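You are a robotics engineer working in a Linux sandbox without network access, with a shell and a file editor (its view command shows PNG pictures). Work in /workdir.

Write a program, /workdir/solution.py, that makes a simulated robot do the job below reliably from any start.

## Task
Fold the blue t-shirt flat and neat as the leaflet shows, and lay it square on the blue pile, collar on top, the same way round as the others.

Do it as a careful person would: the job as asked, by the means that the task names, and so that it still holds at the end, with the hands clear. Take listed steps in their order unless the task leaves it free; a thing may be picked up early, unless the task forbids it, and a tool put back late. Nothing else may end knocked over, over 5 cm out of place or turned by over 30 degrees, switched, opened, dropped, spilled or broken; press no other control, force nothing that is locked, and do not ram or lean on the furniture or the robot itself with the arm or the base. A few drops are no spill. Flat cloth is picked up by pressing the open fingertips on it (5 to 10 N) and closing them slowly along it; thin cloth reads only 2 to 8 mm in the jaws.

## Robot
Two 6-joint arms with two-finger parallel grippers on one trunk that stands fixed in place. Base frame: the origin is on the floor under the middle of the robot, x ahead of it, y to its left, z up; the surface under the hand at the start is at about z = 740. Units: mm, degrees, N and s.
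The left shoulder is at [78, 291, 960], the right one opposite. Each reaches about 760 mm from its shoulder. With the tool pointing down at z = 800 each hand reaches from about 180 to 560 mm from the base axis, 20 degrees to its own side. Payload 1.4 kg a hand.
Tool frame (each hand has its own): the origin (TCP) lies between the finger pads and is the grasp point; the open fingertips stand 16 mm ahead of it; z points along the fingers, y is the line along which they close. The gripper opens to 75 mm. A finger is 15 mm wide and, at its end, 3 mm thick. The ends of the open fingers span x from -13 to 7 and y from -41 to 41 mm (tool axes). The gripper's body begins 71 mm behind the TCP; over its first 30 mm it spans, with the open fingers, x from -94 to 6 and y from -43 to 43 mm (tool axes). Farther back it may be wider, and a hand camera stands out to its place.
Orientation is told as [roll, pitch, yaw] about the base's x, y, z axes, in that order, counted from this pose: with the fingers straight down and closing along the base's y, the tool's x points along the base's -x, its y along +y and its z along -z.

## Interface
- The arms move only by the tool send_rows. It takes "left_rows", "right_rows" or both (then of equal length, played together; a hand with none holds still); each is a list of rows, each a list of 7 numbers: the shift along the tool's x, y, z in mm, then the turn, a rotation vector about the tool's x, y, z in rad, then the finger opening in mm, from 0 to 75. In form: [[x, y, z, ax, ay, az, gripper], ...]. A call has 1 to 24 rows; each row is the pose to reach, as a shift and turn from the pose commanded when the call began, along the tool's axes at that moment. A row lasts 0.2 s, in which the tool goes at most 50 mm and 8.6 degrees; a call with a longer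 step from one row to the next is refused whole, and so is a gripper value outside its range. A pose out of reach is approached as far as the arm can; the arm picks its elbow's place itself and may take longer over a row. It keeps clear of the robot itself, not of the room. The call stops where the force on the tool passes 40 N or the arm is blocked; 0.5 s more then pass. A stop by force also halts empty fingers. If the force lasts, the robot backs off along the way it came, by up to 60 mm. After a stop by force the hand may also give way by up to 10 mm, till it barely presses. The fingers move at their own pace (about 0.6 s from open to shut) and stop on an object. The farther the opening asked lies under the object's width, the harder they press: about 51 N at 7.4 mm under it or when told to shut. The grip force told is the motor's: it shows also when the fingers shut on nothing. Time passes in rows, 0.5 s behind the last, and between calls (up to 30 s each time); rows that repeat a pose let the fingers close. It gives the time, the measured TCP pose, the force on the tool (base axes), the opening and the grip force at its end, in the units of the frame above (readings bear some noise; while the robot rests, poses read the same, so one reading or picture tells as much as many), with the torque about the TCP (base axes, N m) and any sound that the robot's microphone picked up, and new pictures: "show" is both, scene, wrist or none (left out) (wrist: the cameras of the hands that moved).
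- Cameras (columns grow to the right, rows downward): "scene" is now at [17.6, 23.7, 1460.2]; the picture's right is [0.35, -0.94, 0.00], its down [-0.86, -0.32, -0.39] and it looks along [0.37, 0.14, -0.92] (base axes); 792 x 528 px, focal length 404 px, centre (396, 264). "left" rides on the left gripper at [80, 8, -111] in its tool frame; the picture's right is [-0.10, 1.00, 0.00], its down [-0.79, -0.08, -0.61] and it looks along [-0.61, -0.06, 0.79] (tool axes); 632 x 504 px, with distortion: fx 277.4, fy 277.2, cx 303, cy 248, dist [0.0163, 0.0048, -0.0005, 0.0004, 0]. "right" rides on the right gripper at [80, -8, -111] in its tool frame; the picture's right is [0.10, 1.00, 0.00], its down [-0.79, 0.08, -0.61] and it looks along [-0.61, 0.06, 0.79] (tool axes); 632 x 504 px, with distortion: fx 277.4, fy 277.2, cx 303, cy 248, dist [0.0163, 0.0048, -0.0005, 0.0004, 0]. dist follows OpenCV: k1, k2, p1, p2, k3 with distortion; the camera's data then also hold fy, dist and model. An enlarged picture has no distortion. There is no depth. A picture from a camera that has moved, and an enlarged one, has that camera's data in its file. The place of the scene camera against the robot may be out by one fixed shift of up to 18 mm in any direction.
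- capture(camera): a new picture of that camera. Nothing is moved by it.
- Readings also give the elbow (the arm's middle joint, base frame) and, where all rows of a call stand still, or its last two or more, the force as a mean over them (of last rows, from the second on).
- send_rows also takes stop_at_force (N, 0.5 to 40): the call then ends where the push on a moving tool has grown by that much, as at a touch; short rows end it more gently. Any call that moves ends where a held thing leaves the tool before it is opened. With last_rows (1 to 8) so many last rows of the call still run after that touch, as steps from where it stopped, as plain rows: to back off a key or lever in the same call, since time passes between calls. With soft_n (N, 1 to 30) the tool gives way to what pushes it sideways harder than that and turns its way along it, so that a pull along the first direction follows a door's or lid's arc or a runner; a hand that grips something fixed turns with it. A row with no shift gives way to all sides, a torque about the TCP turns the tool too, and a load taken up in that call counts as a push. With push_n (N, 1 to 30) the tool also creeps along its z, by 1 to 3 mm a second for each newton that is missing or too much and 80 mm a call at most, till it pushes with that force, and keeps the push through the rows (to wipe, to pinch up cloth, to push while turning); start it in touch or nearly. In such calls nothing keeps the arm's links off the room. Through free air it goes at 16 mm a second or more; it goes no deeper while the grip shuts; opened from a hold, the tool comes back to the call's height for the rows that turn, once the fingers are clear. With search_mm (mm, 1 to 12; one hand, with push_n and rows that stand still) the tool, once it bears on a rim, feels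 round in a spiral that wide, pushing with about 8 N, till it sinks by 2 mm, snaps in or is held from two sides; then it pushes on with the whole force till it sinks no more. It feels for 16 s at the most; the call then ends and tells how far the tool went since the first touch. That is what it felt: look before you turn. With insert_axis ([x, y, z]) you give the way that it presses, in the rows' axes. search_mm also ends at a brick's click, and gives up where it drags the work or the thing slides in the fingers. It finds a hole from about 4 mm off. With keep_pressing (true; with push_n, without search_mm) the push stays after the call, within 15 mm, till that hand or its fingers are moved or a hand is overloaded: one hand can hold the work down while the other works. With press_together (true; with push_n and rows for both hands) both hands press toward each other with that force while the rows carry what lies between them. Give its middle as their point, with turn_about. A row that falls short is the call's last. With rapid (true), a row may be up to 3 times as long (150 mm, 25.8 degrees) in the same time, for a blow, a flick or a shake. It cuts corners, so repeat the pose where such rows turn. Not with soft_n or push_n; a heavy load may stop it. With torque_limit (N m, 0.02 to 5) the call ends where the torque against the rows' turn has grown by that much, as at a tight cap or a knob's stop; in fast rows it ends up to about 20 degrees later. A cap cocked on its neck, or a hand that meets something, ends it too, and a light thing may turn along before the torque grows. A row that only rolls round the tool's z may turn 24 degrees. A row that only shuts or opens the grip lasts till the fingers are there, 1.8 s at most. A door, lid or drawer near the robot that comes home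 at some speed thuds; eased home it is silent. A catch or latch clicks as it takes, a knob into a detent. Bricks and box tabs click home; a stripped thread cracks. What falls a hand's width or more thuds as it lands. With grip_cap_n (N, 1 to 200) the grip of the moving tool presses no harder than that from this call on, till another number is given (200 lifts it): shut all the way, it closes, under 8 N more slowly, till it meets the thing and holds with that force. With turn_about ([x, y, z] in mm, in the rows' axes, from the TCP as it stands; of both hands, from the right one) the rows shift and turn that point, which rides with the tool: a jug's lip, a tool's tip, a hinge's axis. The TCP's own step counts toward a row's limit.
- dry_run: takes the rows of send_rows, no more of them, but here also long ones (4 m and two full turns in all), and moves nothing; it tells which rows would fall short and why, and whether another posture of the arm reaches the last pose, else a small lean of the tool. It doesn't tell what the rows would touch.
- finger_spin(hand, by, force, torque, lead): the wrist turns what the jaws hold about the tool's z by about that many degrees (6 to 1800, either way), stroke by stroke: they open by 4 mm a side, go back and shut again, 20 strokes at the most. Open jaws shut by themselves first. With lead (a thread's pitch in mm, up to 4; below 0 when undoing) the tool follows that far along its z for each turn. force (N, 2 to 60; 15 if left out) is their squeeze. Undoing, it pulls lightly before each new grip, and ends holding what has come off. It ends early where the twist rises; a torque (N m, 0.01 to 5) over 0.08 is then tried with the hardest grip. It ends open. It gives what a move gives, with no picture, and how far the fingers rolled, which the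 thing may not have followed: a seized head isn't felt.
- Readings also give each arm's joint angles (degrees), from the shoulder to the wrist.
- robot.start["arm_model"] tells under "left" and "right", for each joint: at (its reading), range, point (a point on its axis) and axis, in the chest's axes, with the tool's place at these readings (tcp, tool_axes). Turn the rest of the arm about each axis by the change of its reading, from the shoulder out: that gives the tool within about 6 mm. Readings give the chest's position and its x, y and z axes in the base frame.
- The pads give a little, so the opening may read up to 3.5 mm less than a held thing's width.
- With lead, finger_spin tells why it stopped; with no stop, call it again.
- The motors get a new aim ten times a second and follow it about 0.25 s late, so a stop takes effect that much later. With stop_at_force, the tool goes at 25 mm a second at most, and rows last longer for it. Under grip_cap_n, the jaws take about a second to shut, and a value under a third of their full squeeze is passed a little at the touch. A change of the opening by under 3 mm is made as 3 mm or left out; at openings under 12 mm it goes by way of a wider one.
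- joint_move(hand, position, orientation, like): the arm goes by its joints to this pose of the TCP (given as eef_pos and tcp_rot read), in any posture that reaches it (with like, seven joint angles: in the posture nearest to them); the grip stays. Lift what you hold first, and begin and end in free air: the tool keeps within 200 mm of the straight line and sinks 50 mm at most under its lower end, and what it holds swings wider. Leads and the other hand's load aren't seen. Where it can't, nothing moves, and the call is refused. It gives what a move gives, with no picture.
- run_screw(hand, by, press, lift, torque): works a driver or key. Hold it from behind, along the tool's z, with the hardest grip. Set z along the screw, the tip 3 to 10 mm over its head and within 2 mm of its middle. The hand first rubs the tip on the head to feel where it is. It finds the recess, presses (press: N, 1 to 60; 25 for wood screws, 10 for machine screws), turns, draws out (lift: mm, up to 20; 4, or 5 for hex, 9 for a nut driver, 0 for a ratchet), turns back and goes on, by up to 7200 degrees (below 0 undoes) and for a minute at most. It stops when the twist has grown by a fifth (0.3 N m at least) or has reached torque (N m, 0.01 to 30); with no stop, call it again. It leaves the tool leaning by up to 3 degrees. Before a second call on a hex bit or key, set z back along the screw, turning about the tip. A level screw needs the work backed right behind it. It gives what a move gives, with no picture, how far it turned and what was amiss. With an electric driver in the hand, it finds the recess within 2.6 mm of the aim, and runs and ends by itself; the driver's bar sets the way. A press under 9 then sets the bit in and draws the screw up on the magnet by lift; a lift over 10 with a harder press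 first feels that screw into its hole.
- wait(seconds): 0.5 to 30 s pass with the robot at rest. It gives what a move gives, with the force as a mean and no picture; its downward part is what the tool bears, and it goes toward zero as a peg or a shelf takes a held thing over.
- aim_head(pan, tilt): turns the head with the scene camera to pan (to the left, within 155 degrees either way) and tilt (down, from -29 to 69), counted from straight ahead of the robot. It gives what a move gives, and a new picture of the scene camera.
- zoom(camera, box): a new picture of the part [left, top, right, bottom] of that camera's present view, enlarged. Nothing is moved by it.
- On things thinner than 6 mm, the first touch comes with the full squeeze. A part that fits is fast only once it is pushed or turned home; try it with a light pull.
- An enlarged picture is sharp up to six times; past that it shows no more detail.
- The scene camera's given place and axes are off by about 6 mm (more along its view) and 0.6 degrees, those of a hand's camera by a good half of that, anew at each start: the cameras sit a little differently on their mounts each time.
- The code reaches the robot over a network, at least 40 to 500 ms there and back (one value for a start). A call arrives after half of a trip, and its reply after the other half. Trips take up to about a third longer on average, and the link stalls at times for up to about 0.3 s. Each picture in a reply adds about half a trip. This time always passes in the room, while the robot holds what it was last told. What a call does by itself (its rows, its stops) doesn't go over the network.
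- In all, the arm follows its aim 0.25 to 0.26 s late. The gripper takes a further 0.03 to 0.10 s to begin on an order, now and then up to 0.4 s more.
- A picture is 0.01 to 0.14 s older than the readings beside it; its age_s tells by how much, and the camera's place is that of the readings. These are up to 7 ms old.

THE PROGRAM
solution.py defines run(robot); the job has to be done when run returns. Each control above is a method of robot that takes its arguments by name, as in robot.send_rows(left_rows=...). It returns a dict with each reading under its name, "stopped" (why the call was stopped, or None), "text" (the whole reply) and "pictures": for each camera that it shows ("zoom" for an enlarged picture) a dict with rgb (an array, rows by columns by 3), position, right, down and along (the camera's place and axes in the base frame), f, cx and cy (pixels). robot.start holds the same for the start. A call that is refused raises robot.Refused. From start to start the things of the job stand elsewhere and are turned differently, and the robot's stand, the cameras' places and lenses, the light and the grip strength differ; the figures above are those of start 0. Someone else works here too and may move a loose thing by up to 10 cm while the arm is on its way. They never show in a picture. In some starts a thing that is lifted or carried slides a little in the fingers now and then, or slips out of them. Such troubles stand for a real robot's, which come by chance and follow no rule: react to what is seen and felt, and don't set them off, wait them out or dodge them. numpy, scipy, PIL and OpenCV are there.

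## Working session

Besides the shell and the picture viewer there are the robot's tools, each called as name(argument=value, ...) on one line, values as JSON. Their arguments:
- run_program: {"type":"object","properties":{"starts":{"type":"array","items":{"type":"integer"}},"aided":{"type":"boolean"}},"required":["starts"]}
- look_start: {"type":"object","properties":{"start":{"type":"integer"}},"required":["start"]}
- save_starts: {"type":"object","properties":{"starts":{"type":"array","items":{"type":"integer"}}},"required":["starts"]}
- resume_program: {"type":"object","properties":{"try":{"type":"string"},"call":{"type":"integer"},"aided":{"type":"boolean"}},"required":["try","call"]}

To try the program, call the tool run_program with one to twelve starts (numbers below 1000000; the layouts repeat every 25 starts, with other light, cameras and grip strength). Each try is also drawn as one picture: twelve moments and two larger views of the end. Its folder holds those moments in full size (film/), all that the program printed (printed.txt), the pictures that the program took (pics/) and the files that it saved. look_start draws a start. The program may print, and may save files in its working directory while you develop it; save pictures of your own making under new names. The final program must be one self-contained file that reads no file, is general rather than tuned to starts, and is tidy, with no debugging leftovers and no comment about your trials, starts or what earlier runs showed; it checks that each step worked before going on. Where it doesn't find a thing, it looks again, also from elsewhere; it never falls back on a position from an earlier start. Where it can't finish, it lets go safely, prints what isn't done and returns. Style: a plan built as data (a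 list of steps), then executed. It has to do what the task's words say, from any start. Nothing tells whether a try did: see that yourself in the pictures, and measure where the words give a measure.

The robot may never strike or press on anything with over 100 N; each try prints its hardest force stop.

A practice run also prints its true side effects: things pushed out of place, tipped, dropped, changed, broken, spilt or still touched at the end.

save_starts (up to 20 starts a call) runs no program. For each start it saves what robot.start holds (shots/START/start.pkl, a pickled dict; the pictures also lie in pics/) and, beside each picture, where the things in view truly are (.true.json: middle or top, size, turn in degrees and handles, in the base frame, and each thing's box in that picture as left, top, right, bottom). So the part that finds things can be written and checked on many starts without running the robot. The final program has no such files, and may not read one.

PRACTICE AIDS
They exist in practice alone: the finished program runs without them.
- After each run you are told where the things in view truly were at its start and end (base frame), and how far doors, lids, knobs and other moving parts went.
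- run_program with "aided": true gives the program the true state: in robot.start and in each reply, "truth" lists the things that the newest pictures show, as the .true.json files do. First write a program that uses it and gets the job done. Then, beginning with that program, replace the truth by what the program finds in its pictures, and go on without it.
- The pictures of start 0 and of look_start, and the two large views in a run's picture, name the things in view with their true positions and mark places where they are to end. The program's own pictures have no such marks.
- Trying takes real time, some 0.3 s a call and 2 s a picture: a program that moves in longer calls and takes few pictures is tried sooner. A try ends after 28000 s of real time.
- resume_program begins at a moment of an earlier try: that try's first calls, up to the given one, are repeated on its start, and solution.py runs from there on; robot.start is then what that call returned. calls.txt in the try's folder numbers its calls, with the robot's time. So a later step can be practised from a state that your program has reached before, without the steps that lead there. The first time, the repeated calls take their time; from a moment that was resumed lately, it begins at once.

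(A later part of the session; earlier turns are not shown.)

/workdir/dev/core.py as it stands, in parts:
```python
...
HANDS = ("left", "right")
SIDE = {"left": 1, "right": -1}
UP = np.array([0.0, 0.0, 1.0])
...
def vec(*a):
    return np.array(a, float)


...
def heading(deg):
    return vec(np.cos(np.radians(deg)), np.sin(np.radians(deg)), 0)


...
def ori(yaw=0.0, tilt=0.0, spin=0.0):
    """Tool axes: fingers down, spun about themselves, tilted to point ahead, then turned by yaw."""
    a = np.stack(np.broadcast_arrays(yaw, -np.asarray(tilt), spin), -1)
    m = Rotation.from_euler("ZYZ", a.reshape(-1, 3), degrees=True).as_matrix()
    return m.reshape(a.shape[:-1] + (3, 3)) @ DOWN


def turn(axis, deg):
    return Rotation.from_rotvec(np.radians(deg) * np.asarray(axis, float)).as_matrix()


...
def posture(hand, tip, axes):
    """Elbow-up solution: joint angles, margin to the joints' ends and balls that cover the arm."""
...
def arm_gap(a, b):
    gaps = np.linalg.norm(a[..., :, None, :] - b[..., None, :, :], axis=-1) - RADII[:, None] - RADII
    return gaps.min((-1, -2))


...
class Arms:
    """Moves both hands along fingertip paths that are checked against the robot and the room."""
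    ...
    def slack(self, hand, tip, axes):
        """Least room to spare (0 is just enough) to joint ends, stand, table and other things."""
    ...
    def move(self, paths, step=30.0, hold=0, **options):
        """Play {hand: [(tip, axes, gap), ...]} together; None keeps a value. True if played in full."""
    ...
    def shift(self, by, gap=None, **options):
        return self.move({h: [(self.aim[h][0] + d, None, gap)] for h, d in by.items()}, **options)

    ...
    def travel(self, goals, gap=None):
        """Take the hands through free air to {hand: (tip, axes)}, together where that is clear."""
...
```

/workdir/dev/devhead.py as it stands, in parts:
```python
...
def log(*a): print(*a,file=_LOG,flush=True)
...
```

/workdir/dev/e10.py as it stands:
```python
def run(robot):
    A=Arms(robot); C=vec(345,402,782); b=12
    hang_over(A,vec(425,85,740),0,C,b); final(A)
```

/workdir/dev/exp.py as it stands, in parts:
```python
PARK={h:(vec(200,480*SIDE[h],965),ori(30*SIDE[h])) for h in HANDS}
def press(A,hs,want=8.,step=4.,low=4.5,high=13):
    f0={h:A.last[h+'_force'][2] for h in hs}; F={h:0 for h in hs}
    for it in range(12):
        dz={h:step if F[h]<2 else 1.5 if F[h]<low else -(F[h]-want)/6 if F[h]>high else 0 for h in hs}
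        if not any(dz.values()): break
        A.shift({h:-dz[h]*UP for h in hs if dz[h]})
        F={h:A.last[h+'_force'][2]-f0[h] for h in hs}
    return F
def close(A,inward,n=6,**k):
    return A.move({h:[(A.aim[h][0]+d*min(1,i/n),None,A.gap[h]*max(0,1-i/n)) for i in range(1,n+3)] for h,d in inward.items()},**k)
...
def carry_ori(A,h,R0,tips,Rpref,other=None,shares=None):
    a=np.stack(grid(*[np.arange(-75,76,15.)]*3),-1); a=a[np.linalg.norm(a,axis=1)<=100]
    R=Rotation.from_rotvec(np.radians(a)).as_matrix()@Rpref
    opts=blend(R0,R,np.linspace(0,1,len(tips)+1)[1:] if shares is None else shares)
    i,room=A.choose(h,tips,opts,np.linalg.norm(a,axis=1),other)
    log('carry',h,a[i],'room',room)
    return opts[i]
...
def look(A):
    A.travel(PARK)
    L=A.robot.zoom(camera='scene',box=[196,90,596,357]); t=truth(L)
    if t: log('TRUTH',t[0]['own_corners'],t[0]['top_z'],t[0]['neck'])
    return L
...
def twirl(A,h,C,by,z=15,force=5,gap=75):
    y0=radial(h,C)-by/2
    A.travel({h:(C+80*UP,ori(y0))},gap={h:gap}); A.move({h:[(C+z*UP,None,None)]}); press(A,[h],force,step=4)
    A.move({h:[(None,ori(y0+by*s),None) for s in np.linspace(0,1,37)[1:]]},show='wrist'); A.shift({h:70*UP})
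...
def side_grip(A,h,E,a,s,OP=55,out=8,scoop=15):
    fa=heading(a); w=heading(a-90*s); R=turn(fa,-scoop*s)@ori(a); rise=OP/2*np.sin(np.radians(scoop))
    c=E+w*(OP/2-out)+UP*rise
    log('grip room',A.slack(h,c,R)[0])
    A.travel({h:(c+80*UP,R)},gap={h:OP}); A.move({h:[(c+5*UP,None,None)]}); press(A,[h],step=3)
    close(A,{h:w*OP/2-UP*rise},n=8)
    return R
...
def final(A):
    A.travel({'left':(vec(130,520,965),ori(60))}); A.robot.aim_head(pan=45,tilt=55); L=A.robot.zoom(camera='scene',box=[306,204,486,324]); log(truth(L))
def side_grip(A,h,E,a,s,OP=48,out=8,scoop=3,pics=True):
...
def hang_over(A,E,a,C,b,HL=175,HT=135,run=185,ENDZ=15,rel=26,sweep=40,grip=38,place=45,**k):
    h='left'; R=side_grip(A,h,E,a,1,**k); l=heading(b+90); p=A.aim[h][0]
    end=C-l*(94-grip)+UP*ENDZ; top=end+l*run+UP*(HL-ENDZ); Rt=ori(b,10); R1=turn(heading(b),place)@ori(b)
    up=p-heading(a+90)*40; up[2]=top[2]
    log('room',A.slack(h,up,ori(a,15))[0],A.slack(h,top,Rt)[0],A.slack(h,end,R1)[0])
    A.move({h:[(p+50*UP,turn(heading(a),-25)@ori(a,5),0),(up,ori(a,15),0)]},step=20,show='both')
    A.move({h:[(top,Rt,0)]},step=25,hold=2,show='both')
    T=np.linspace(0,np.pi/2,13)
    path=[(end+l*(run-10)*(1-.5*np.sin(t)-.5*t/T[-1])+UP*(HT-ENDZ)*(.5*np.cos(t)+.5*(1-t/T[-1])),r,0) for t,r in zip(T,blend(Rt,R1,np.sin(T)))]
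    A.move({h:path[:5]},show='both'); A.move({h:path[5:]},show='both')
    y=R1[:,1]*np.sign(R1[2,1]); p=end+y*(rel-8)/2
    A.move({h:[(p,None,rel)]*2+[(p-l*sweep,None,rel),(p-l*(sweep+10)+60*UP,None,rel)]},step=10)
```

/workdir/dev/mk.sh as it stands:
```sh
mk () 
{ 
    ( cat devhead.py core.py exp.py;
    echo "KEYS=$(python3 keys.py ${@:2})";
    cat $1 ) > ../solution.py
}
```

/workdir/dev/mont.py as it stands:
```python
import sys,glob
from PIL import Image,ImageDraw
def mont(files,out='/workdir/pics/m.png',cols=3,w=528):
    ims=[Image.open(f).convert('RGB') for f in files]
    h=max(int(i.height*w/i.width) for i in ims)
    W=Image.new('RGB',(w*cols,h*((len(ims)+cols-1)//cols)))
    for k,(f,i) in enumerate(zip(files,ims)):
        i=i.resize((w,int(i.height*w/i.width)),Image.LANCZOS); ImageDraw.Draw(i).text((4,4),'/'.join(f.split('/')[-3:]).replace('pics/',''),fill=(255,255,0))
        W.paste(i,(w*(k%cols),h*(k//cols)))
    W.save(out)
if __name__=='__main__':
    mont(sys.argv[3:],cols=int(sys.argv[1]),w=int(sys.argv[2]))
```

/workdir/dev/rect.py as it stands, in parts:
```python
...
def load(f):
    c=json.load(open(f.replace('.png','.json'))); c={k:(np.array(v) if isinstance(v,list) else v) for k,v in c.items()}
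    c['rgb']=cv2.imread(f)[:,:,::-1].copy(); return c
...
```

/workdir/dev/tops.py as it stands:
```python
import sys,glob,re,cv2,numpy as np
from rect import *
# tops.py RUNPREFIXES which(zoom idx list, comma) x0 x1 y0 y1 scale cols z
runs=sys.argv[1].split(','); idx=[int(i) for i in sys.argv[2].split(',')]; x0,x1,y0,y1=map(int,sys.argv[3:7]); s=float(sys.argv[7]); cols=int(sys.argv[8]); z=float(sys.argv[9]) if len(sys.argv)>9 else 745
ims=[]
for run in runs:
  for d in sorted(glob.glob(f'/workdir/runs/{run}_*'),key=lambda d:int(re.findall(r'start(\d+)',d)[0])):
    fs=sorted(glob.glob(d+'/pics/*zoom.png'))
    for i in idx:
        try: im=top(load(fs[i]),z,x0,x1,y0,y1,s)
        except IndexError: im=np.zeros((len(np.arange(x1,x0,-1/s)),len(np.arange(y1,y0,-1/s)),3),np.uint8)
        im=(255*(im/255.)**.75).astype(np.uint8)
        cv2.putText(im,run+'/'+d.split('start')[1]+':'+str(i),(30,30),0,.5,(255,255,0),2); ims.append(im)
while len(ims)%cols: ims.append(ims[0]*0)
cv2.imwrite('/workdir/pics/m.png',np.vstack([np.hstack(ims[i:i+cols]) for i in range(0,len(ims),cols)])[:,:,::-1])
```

```bash
cd /workdir/dev; for r in 019; do tail -22 ../runs/${r}_start11/log.txt | cut -c1-330; done; python3 mont.py 5 400 $(ls ../runs/019_start11/pics/*.png | tail -14)
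```

```text
grip room 45.47715699140406
travel lack 0 [('left', 'right')]
  t=122.1 l aim [425.   69.  821.3] err [-0.4  0.5  0.1] ori [ 0. -0. -3.] F [-0.7, 0.3, -0.1] gap 48.5 gf 0.1
  t=123.7 l aim [425.   69.  751.3] err [ 0.2 -0.4  1.2] ori [ 0. -0. -3.] F [0.2, 0.1, 1.9] gap 48.5 gf 0.1
  t=124.9 l aim [425.   69.  748.3] err [ 0.2 -0.2  1.4] ori [ 0. -0. -3.] F [-0.9, 0.1, 1.4] gap 48.5 gf 0.6
  t=126.1 l aim [425.   69.  745.3] err [-0.1 -0.9  2.1] ori [ 0. -0. -3.] F [-0.9, 0.6, 3.6] gap 48.5 gf 0.0
  t=127.3 l aim [425.   69.  742.3] err [-0.4 -1.6  4.2] ori [ 0. -0. -3.] F [-1.0, 2.0, 6.7] gap 48.5 gf 0.1
  t=128.5 l aim [425.   69.  740.8] err [-0.8 -1.9  5.2] ori [ 0. -0. -4.] F [-0.3, 1.2, 8.4] gap 48.5 gf 0.0
  t=131.4 l aim [425.   60.6 740.3] err [-1.7 -0.9  5.7] ori [-0. -1. -4.] F [1.3, 2.0, 9.7] gap 31.5 gf 0.1
  t=133.7 l aim [425.   52.2 739.9] err [-1.7 -0.   6.7] ori [ 0. -1. -4.] F [-1.0, 1.9, 11.8] gap 12.9 gf 5.6
  t=136.4 l aim [425.   45.  739.5] err [-2.8  4.9  7.1] ori [-0. -1. -3.] F [0.1, 3.3, 13.5] gap 7.5 gf 36.1
room 10.832431926991603 50.513364165924074 58.112698372208115
  t=140.8 l aim [425.   5. 957.] err [-0.5  0.5 -0.6] ori [ 0. 15. -0.] F [-1.8, 1.7, -2.1] gap 7.3 gf 35.9
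  t=147.1 l aim [318.2 528.2 957. ] err [-0.3  1.  -0.7] ori [12. 10. -0.] F [-0.8, -0.4, 0.2] gap 7.1 gf 36.1
  t=149.7 l aim [335.4 447.1 889. ] err [ 0.4 -0.4 -0.7] ori [11.  5. 22.] F [1.0, 0.3, -0.3] gap 7.0 gf 35.2
  t=152.8 l aim [356.6 347.2 797. ] err [-1.5  2.5  1.7] ori [12. -0. 45.] F [0.5, 1.1, 1.9] gap 7.0 gf 35.2
  t=157.1 l aim [365.7 304.5 863.4] err [ 0.2  1.8 -1.3] ori [12. -0. 45.] F [1.4, 0.3, -0.9] gap 26.0 gf 0.0
travel lack 0 [('left', 'right')]
  t=160.6 l aim [130. 520. 965.] err [-0.   3.  -0.6] ori [60.  0.  0.] F [0.6, 1.0, 0.2] gap 26.0 gf 0.1
[{'name': 'blue t-shirt', 'centre': [342.0, 407.0, 798.0], 'corners': [[236.0, 458.0, 791.0], [268.0, 304.0, 803.0], [456.0, 320.0, 796.0], [417.0, 509.0, 797.0]], 'top_z': 838.0, 'own_corners': [[443.0, 482.0, 782.0], [456.0, 373.0, 797.0], [349.0, 470.0, 811.0], [327.0, 441.0, 802.0]], 'lies_open': 0.25, 'neck': [438.0, 433.0,
```

View /workdir/pics/m.png

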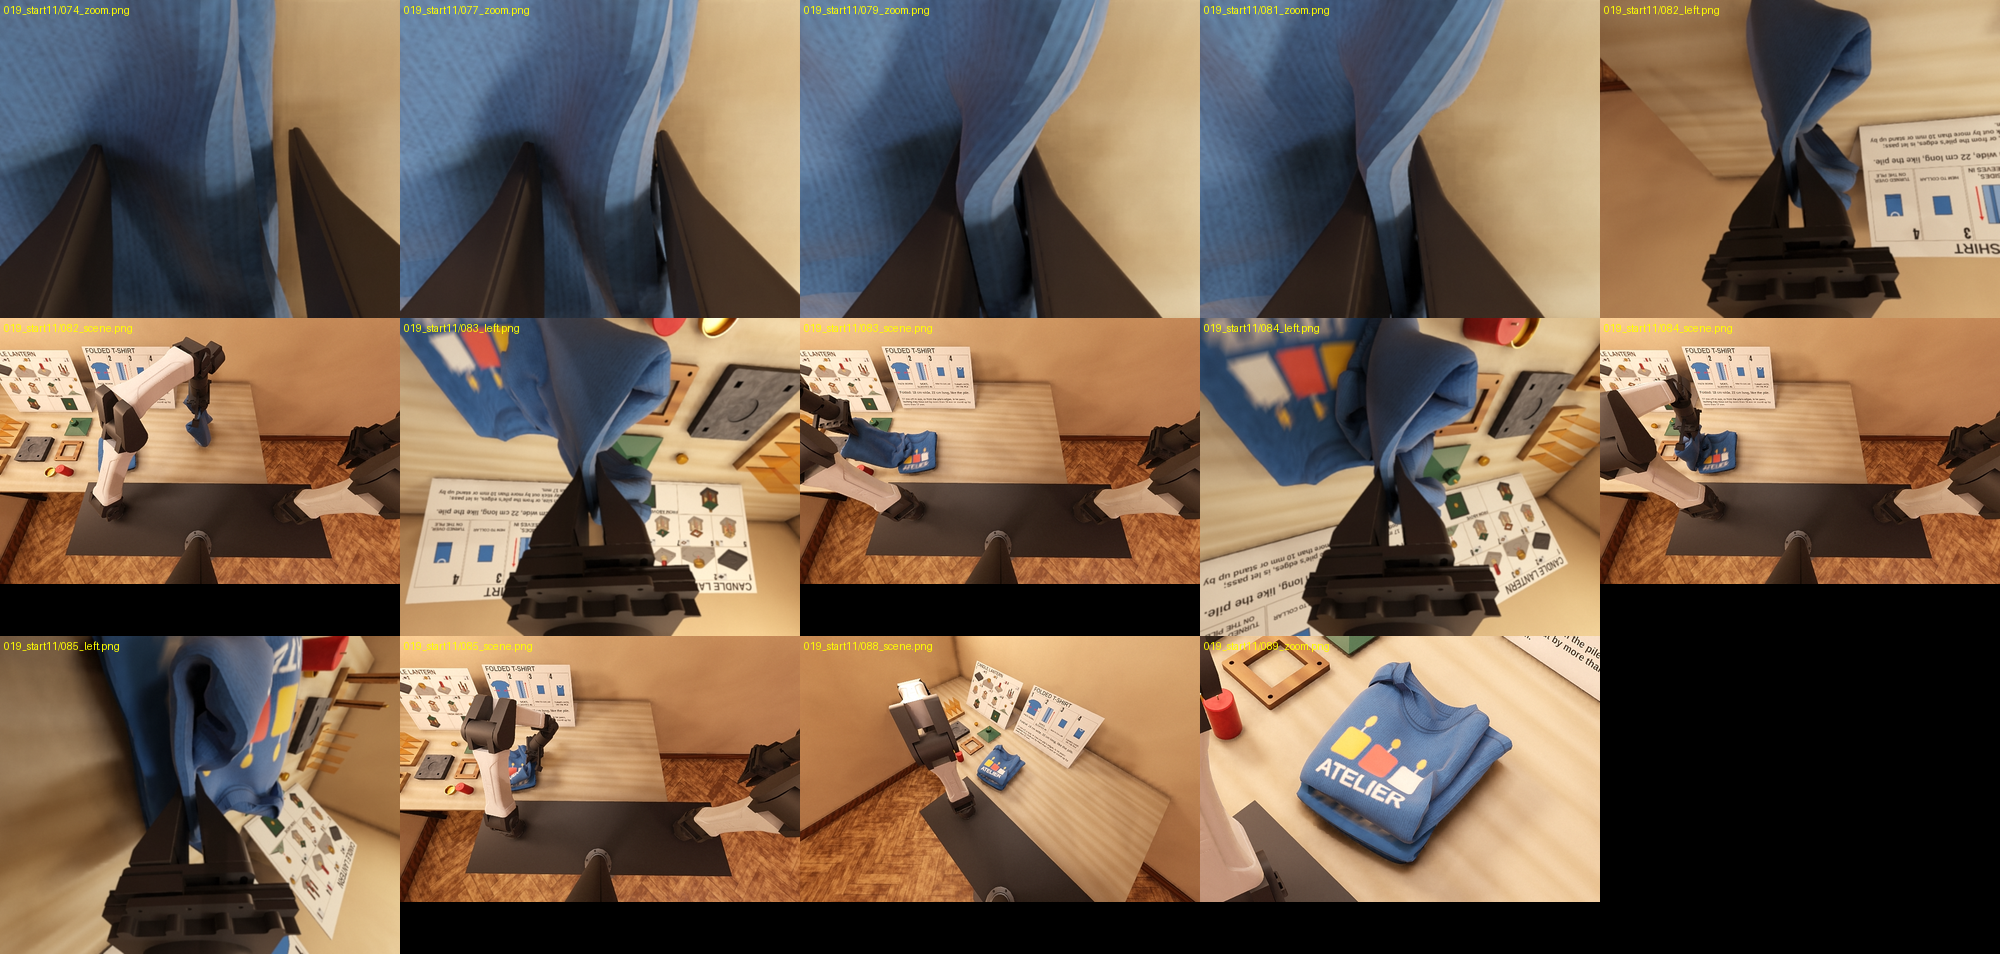

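```bash
cd /workdir/dev; cat >> exp.py <<'E'
def under_grip(A,h,E,a,s,OP=55,scoop=58,deep=38,hold=True):
    fa=heading(a); w=heading(a-90*s); R=turn(fa,-scoop*s)@ori(a); y=R[:,1]*np.sign(R[2,1]); low=E-w*14
    c=low+y*OP/2; Rr=turn(fa,25*s)@ori(a); H=E+w*95
    log('grip room',A.slack(h,c,R)[0],arm_gap(posture(h,c+w*(deep+14),R)[2],posture('right',H,Rr)[2]))
    A.travel({h:(c+60*UP,R),'right':(H+70*UP,Rr)},gap={h:OP,'right':0}); A.move({h:[(c+6*UP,None,None)],'right':[(H+12*UP,None,None)]}); press(A,HANDS,step=3,low=2.5,want=4,high=8)
    box=[183,140,423,330]; A.robot.zoom(camera=h,box=box)
    for k in range(2):
        A.shift({h:w*(deep+14)/2},step=6); A.robot.zoom(camera=h,box=box)
    close(A,{h:-y*(OP-8)/2},n=8); A.robot.zoom(camera=h,box=box)
    A.shift({'right':80*UP}); A.travel({'right':PARK['right']})
    return R
E
sed -i "s/h='left'; R=side_grip(A,h,E,a,1,\*\*k); l=heading(b+90); p=A.aim\[h\]\[0\]/h='left'; R=(under_grip if k.pop('under',0) else side_grip)(A,h,E,a,1,**k); l=heading(b+90); p=A.aim[h][0]/" exp.py
w(){ printf "def run(robot):\n    A=Arms(robot); hang_over(A,vec(425,85,740),0,vec(345,402,782),12,$1); final(A)\n" > e10.py; . ./mk.sh; mk e10.py 11; }
w "under=1,grip=35"; python3 fake.py 11; grep room log.txt; declare -f w > w.sh
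```

```text
start 11 sim t 50 cpu 0.2 {('left table', 10): -15.5, ('left table', 20): -25.5}
grip room 6.457647649019691 56.60118290486405
room 10.742838862339482 50.901730864550615 58.112698372208115
```

resume_program(try="012_start11", call=44, aided=true)

```text
start 11: the program ran to its end; ended at 172 s after 22 calls; force stops 1, the hardest at 40 N; side effects: none; picture: runs/020_start11/film.png
truly, at the start (base frame, mm): blue t-shirt middle [428.0, 0.0, 742.0], its own corners (two of the hem, then the upper outer ends) [[197.0, -166.0, 742.0], [196.0, 167.0, 742.0], [543.0, 253.0, 743.0], [543.0, -252.0, 743.0]], the middle of its top edge [631.0, 0.0, 742.0], 100% lying open; folded blue t-shirt middle [345.0, 402.0, 771.0], turned -78.0 degrees; folded blue t-shirt middle [355.0, 414.0, 750.0], turned -80.0 degrees; leaflet middle [725.0, 355.0, 873.0], turned -90.0 degrees
truly, at the end (base frame, mm): blue t-shirt middle [346.0, 409.0, 798.0], its own corners (two of the hem, then the upper outer ends) [[451.0, 479.0, 776.0], [457.0, 366.0, 792.0], [357.0, 469.0, 811.0], [332.0, 464.0, 799.0]], the middle of its top edge [443.0, 428.0, 795.0], 26% lying open; red pillar candle middle [237.0, 620.0, 771.0], turned 90.0 degrees; candle socket middle [237.0, 705.0, 748.0], turned 90.0 degrees; folded blue t-shirt middle [345.0, 402.0, 771.0], turned -78.0 degrees; folded blue t-shirt middle [355.0, 414.0, 750.0], turned -80.0 degrees; top frame middle [352.0, 660.0, 746.0], turned -90.0 degrees; lantern base middle [357.0, 830.0, 752.0], turned -90.0 degrees
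```

```bash
cd /workdir/dev; . ./w.sh; w "OP=32,out=7,grip=22,HL=190,HT=150,run=200,place=25,pics=False"
```

```text
(no output)
```

resume_program(try="012_start11", call=44, aided=true)

```text
start 11: the program ran to its end; ended at 161 s after 17 calls; force stops 0; side effects: none; picture: runs/021_start11/film.png
truly, at the start (base frame, mm): blue t-shirt middle [428.0, 0.0, 742.0], its own corners (two of the hem, then the upper outer ends) [[197.0, -166.0, 742.0], [196.0, 167.0, 742.0], [543.0, 253.0, 743.0], [543.0, -252.0, 743.0]], the middle of its top edge [631.0, 0.0, 742.0], 100% lying open; folded blue t-shirt middle [345.0, 402.0, 771.0], turned -78.0 degrees; folded blue t-shirt middle [355.0, 414.0, 750.0], turned -80.0 degrees; leaflet middle [725.0, 355.0, 873.0], turned -90.0 degrees
truly, at the end (base frame, mm): blue t-shirt middle [341.0, 411.0, 803.0], its own corners (two of the hem, then the upper outer ends) [[443.0, 471.0, 783.0], [452.0, 378.0, 807.0], [358.0, 467.0, 799.0], [360.0, 409.0, 800.0]], the middle of its top edge [310.0, 422.0, 820.0], 23% lying open; red pillar candle middle [237.0, 620.0, 771.0], turned 90.0 degrees; candle socket middle [237.0, 705.0, 748.0], turned 90.0 degrees; folded blue t-shirt middle [345.0, 402.0, 771.0], turned -78.0 degrees; folded blue t-shirt middle [355.0, 414.0, 750.0], turned -80.0 degrees; top frame middle [352.0, 660.0, 746.0], turned -90.0 degrees; lantern base middle [357.0, 830.0, 752.0], turned -90.0 degrees
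```

```bash
cd /workdir/dev; python3 tops.py 019,020,021 -1 200 520 260 560 1.4 3 805; cp ../pics/m.png ../pics/a.png; python3 mont.py 5 400 $(ls ../runs/020_start11/pics/*zoom.png | tail -5 | head -4) $(ls ../runs/020_start11/pics/*left.png | tail -4) $(ls ../runs/021_start11/pics/*left.png | tail -2); for r in 020 021; do grep -E " l .*gap [0-9]\.|>" ../runs/${r}_start11/log.txt | head -3| cut -c1-330; grep -o "top_z': [0-9]*" ../runs/${r}_start11/log.txt; done; python3 - <<'E'
import cv2,numpy as np
a,b=cv2.imread('/workdir/pics/a.png'),cv2.imread('/workdir/pics/m.png'); a=np.pad(a,((0,0),(0,b.shape[1]-a.shape[1]),(0,0)))
cv2.imwrite('/workdir/pics/m.png',np.vstack([a,b]))
E
```

```text
  > stopped in row 5 (left hand): the force on the tool passed its limit at 40 N (the readings are from after the stop); the commanded pose is now the measured one
  t=137.0 l aim [426.3  61.3 746.6] err [-0.4 -2.1  2.9] ori [  1.  -2. -59.] F [-0.3, -1.2, 2.1] gap 8.8 gf 7.9
  t=148.7 l aim [426.3  21.3 957. ] err [-0.3 -1.  -1.7] ori [-0. 15. -0.] F [-1.7, 1.8, -0.7] gap 8.5 gf 5.7
top_z': 834
  t=132.7 l aim [425.   64.8 741.3] err [-2.7  1.9  7.8] ori [-0. -1. -3.] F [1.3, 0.5, 3.6] gap 9.0 gf 4.0
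  > stopped in row 3 (left hand): the held thing left the tool; the commanded pose is now the measured one
  t=134.7 l aim [425.  60. 741.] err [-2.9  4.6  5.3] ori [-0. -2. -3.] F [0.2, 3.1, 11.3] gap 4.1 gf 51.3
top_z': 842
```

View /workdir/pics/m.png

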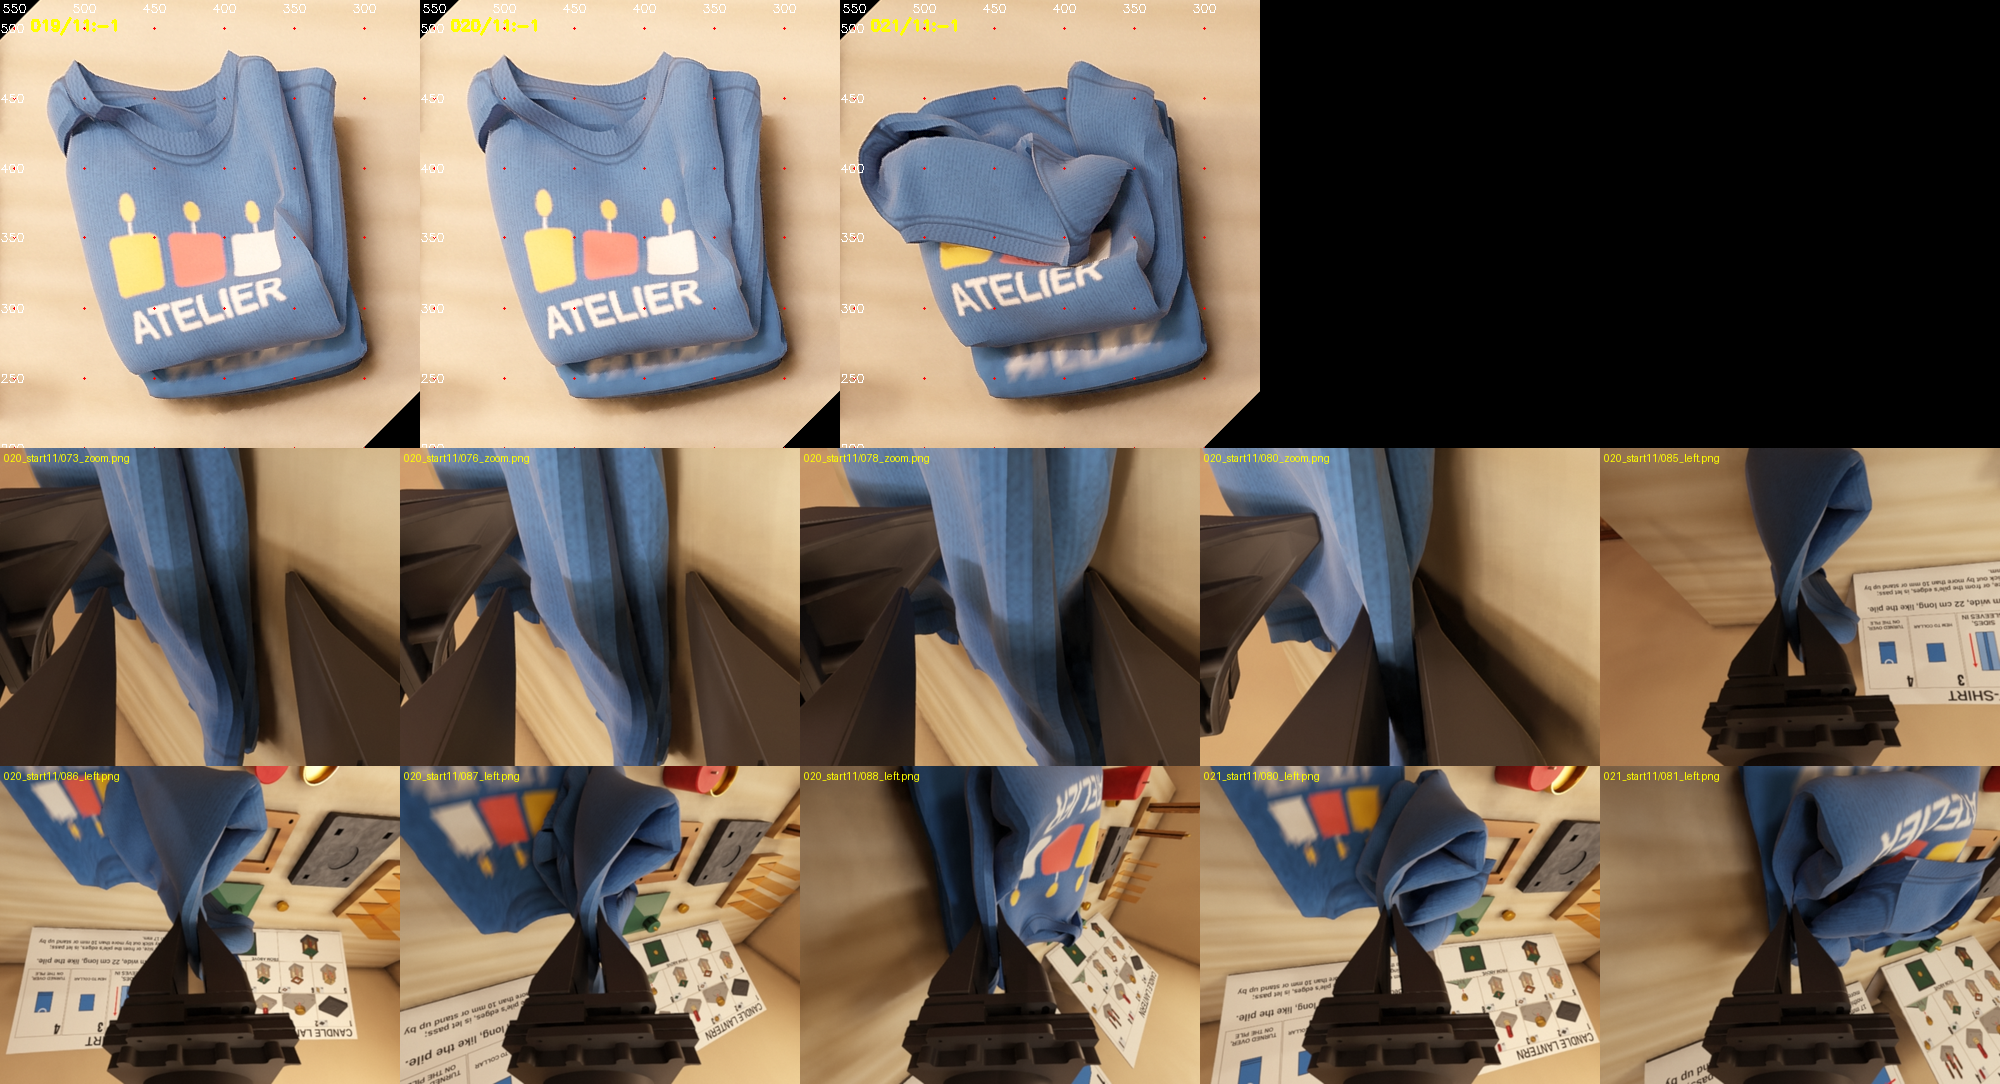

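```bash
cd /workdir/dev; cat > see.py <<'E'


# ---------------------------------------------------------------- seeing

def project(cam, points):
    d = points - cam["position"]
    depth = np.maximum(d @ cam["along"], 1.0)
    x, y = d @ cam["right"] / depth, d @ cam["down"] / depth
    if cam.get("dist") is not None:
        k1, k2, p1, p2 = cam["dist"][:4]
        r = np.minimum(x * x + y * y, 4.0)
        s = 1 + k1 * r + k2 * r * r
        x, y = x * s + 2 * p1 * x * y + p2 * (r + 2 * x * x), y * s + p1 * (r + 2 * y * y) + 2 * p2 * x * y
    return np.stack([cam["cx"] + cam["f"] * x, cam["cy"] + cam.get("fy", cam["f"]) * y], -1)


def cast(cam, pixels, z):
    """Where the rays through these pixels (of an undistorted picture) meet the height z."""
    rays = (cam["along"] + (pixels[..., :1] - cam["cx"]) / cam["f"] * cam["right"]
            + (pixels[..., 1:] - cam["cy"]) / cam["f"] * cam["down"])
    return cam["position"] + rays * ((z - cam["position"][2]) / rays[..., 2:])


def blueness(rgb):
    c = cv2.GaussianBlur(rgb.astype(np.float32), (0, 0), 0.8)
    return (c[..., 2] - c[..., 0]) / (c[..., 2] + c[..., 0] + 25)


def blue_outlines(cam):
    mask = cv2.morphologyEx((blueness(cam["rgb"]) > 0.03).astype(np.uint8), cv2.MORPH_OPEN, np.ones((3, 3)))
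    found = cv2.findContours(mask, cv2.RETR_EXTERNAL, cv2.CHAIN_APPROX_NONE)[0]
    return [c[:, 0].astype(float) for c in found if len(c) > 80]
E
cat >> exp.py <<'E'
def camof(L,k='zoom',off=(21.5,0,0)):
    c={a:(np.array(v,float) if isinstance(v,(list,tuple)) else v) for a,v in L['pictures'][k].items()}; c['position']=c['position']-off; return c
def packet(L,near,a0,z=752):
    try:
        c=camof(L); O=[cast(c,o,z)[:,:2] for o in blue_outlines(c)]
    except KeyError: return near,a0,180,215
    o=min(O,key=lambda o:np.linalg.norm(o.mean(0)-near[:2])); best=None
    for a in a0+np.arange(-30,30.1,.5):
        q=o@turn(UP,a)[:2,:2]; m=np.median(q,0); e=[]; err=0
        for ax in (0,1):
            for s in (-1,1):
                k=(abs(q[:,1-ax]-m[1-ax])<(72,88)[ax])&(s*(q[:,ax]-m[ax])>50); e.append(np.median(q[k,ax])); err+=np.abs(q[k,ax]-e[-1]).mean()*(.3 if (ax,s)==(0,1) else 1)
        if best is None or err<best[0]: best=(err,a,e)
    _,a,e=best; cen=turn(UP,a)@vec((e[0]+e[1])/2,(e[2]+e[3])/2,740)
    log('packet',cen,a,'w',e[3]-e[2],'l',e[1]-e[0]); return cen,a,e[3]-e[2],e[1]-e[0]
def flip3(A,E,a,G,b,OP=52,out=8,vg=62,tilt=30,scoop=4,HL=210,HT=165,ENDZ=22,phi=0,rel=30,sweep=25,run=225):
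    """E fold edge middle (far side), a heading from collar to fold; G place of the fold edge, b pile heading"""
    fa=heading(a); side=heading(a+90); R={h:turn(side,scoop)@ori(a-90*SIDE[h],tilt) for h in HANDS}
    rise=OP/2*np.sin(np.radians(scoop))
    c={h:E-fa*(OP/2-out)+side*SIDE[h]*vg+UP*rise for h in HANDS}
    log('flip room',[A.slack(h,c[h],R[h])[0] for h in c])
    A.travel({h:(c[h]+50*UP,R[h]) for h in c},gap={h:OP for h in c}); A.move({h:[(c[h]+10*UP,None,None)] for h in c}); press(A,HANDS,step=3)
    close(A,{h:-fa*OP/2-UP*rise for h in c},n=8)
    fb=heading(b); sb=heading(b+90); end={h:G+fb*35+sb*SIDE[h]*vg+UP*ENDZ for h in c}
    top={h:end[h]+fb*run+UP*(HL-ENDZ) for h in c}; paths={}; other=None; T=np.linspace(0,np.pi/2,13)
    for h in ('left','right','left'):
        p=A.aim[h][0]; tips=np.array([p-fa*20+UP*80,p-fa*40+UP*HL,(p-fa*40+UP*HL+top[h])/2,top[h]])
        Rs=carry_ori(A,h,R[h],tips,ori(b-90*SIDE[h],tilt),other,shares=[.3,.7,.85,1]); other=posture(h,tips,Rs)[2]; paths[h]=[(p,r,0) for p,r in zip(tips,Rs)]
    A.move(paths,step=25,hold=1,show='wrist'); other=None
    for h in ('left','right','left'):
        tips=np.array([end[h]+fb*(run-15)*(1-.5*np.sin(t)-.5*t/T[-1])+UP*(HT-ENDZ)*(.5*np.cos(t)+.5*(1-t/T[-1])) for t in T])
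        Rs=carry_ori(A,h,A.aim[h][1],tips,turn(sb,-phi)@ori(b-90*SIDE[h],tilt),other,shares=(T/T[-1])**2)
        other=posture(h,tips,Rs)[2]; paths[h]=[(p,r,0) for p,r in zip(tips,Rs)]
    A.move(paths,show='wrist')
    A.move({h:[(None,None,rel)]*2+[(A.aim[h][0]-fb*sweep,None,rel),(A.aim[h][0]-fb*sweep+60*UP,None,rel)] for h in c},step=15)
def tow(A,E,a,C,b,W,OP=44,out=-8,HZ=50,ENDZ=18,rel=40,sweep=15,place=0):
    h='left'; R=side_grip(A,h,E,a,1,OP=OP,out=out,scoop=0); grip=OP-out
    l=heading(b+90); R1=turn(heading(b),-place)@ori(b)
    A.move({h:[(C-l*(94+grip+15)+UP*HZ,R1,0)]},step=15,show='both')
    A.move({h:[(C-l*40+UP*HZ,R1,0),(C+l*10+UP*(ENDZ+12),R1,0),(C+l*(W/2-grip)+UP*ENDZ,R1,0)]},step=15,show='both')
    p=A.aim[h][0]
    A.move({h:[(p+l*rel/4,None,rel/2),(p+l*rel/2,None,rel),(p+l*rel/2+UP*60,None,rel)]},step=8)
E
sed -i 's/core.py exp.py/core.py see.py exp.py/' mk.sh
cat > e12.py <<'E'
def run(robot):
    A=Arms(robot); C=vec(345,402,782); b=12
    c=vec(428,-4,740); twirl(A,'left',c,185,z=12); L=look(A); c,a,w,l=packet(L,c,0)
    G=C+heading(b-90)*250-heading(b)*110; G[2]=740
    flip3(A,c+heading(a)*l/2,a,G,b); L=look(A); c,a,w,l=packet(L,G+heading(b)*110,b)
    tow(A,c+heading(a+90)*w/2,a,C,b,w); final(A)
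E
. ./mk.sh; mk e12.py 11; python3 fake.py 11; grep -v '^  ' log.txt | grep -v TRUTH | cut -c1-100
python3 - <<'E'
exec(open('/workdir/solution.py').read())
import rect,glob
for r,i,n,a in(('012',-1,(428,0),0),('015',-1,(400,120),0),('015',-2,(400,120),0)):
    c=rect.load(sorted(glob.glob(f'/workdir/runs/{r}_start11/pics/*zoom.png'))[i]); c['position']=list(c['position']); print(packet({'pictures':{'zoom':c}},np.array(n),a))
E
```

```text
start 11 sim t 88 cpu 0.6 {}
travel lack 4.2198908688016274 [('left', 'right')]
travel lack 0 [('left', 'right')]
flip room [np.float64(28.01303548641522), np.float64(28.01303548641522)]
travel lack 0 [('left', 'right')]
carry left [0. 0. 0.] room 8.75106691731935
carry right [ 15. -30.   0.] room 20.644599189796665
carry left [0. 0. 0.] room 8.75106691731935
carry left [0. 0. 0.] room 48.351251684408226
carry right [0. 0. 0.] room 16.6461709275204
carry left [0. 0. 0.] room 16.6461709275204
travel lack 0 [('left', 'right')]
grip room 46.0
travel lack 0 [('left', 'right')]
travel lack 0 [('left', 'right')]
[{'name': 'blue t-shirt', 'centre': [428.0, 0.0, 742.0], 'corners': [[196.0, 167.0, 742.0], [197.0, 
(array([425.4,  -4.8, 740. ]), np.float64(0.0), np.float64(178.38602065469362), np.float64(205.36578525426876))
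(array([390.1, 126.2, 740. ]), np.float64(-5.0), np.float64(183.3755257741826), np.float64(219.6967990853933))
(array([413.3, 128.7, 740. ]), np.float64(7.5), np.float64(183.943916208953), np.float64(232.7344092588079))
```

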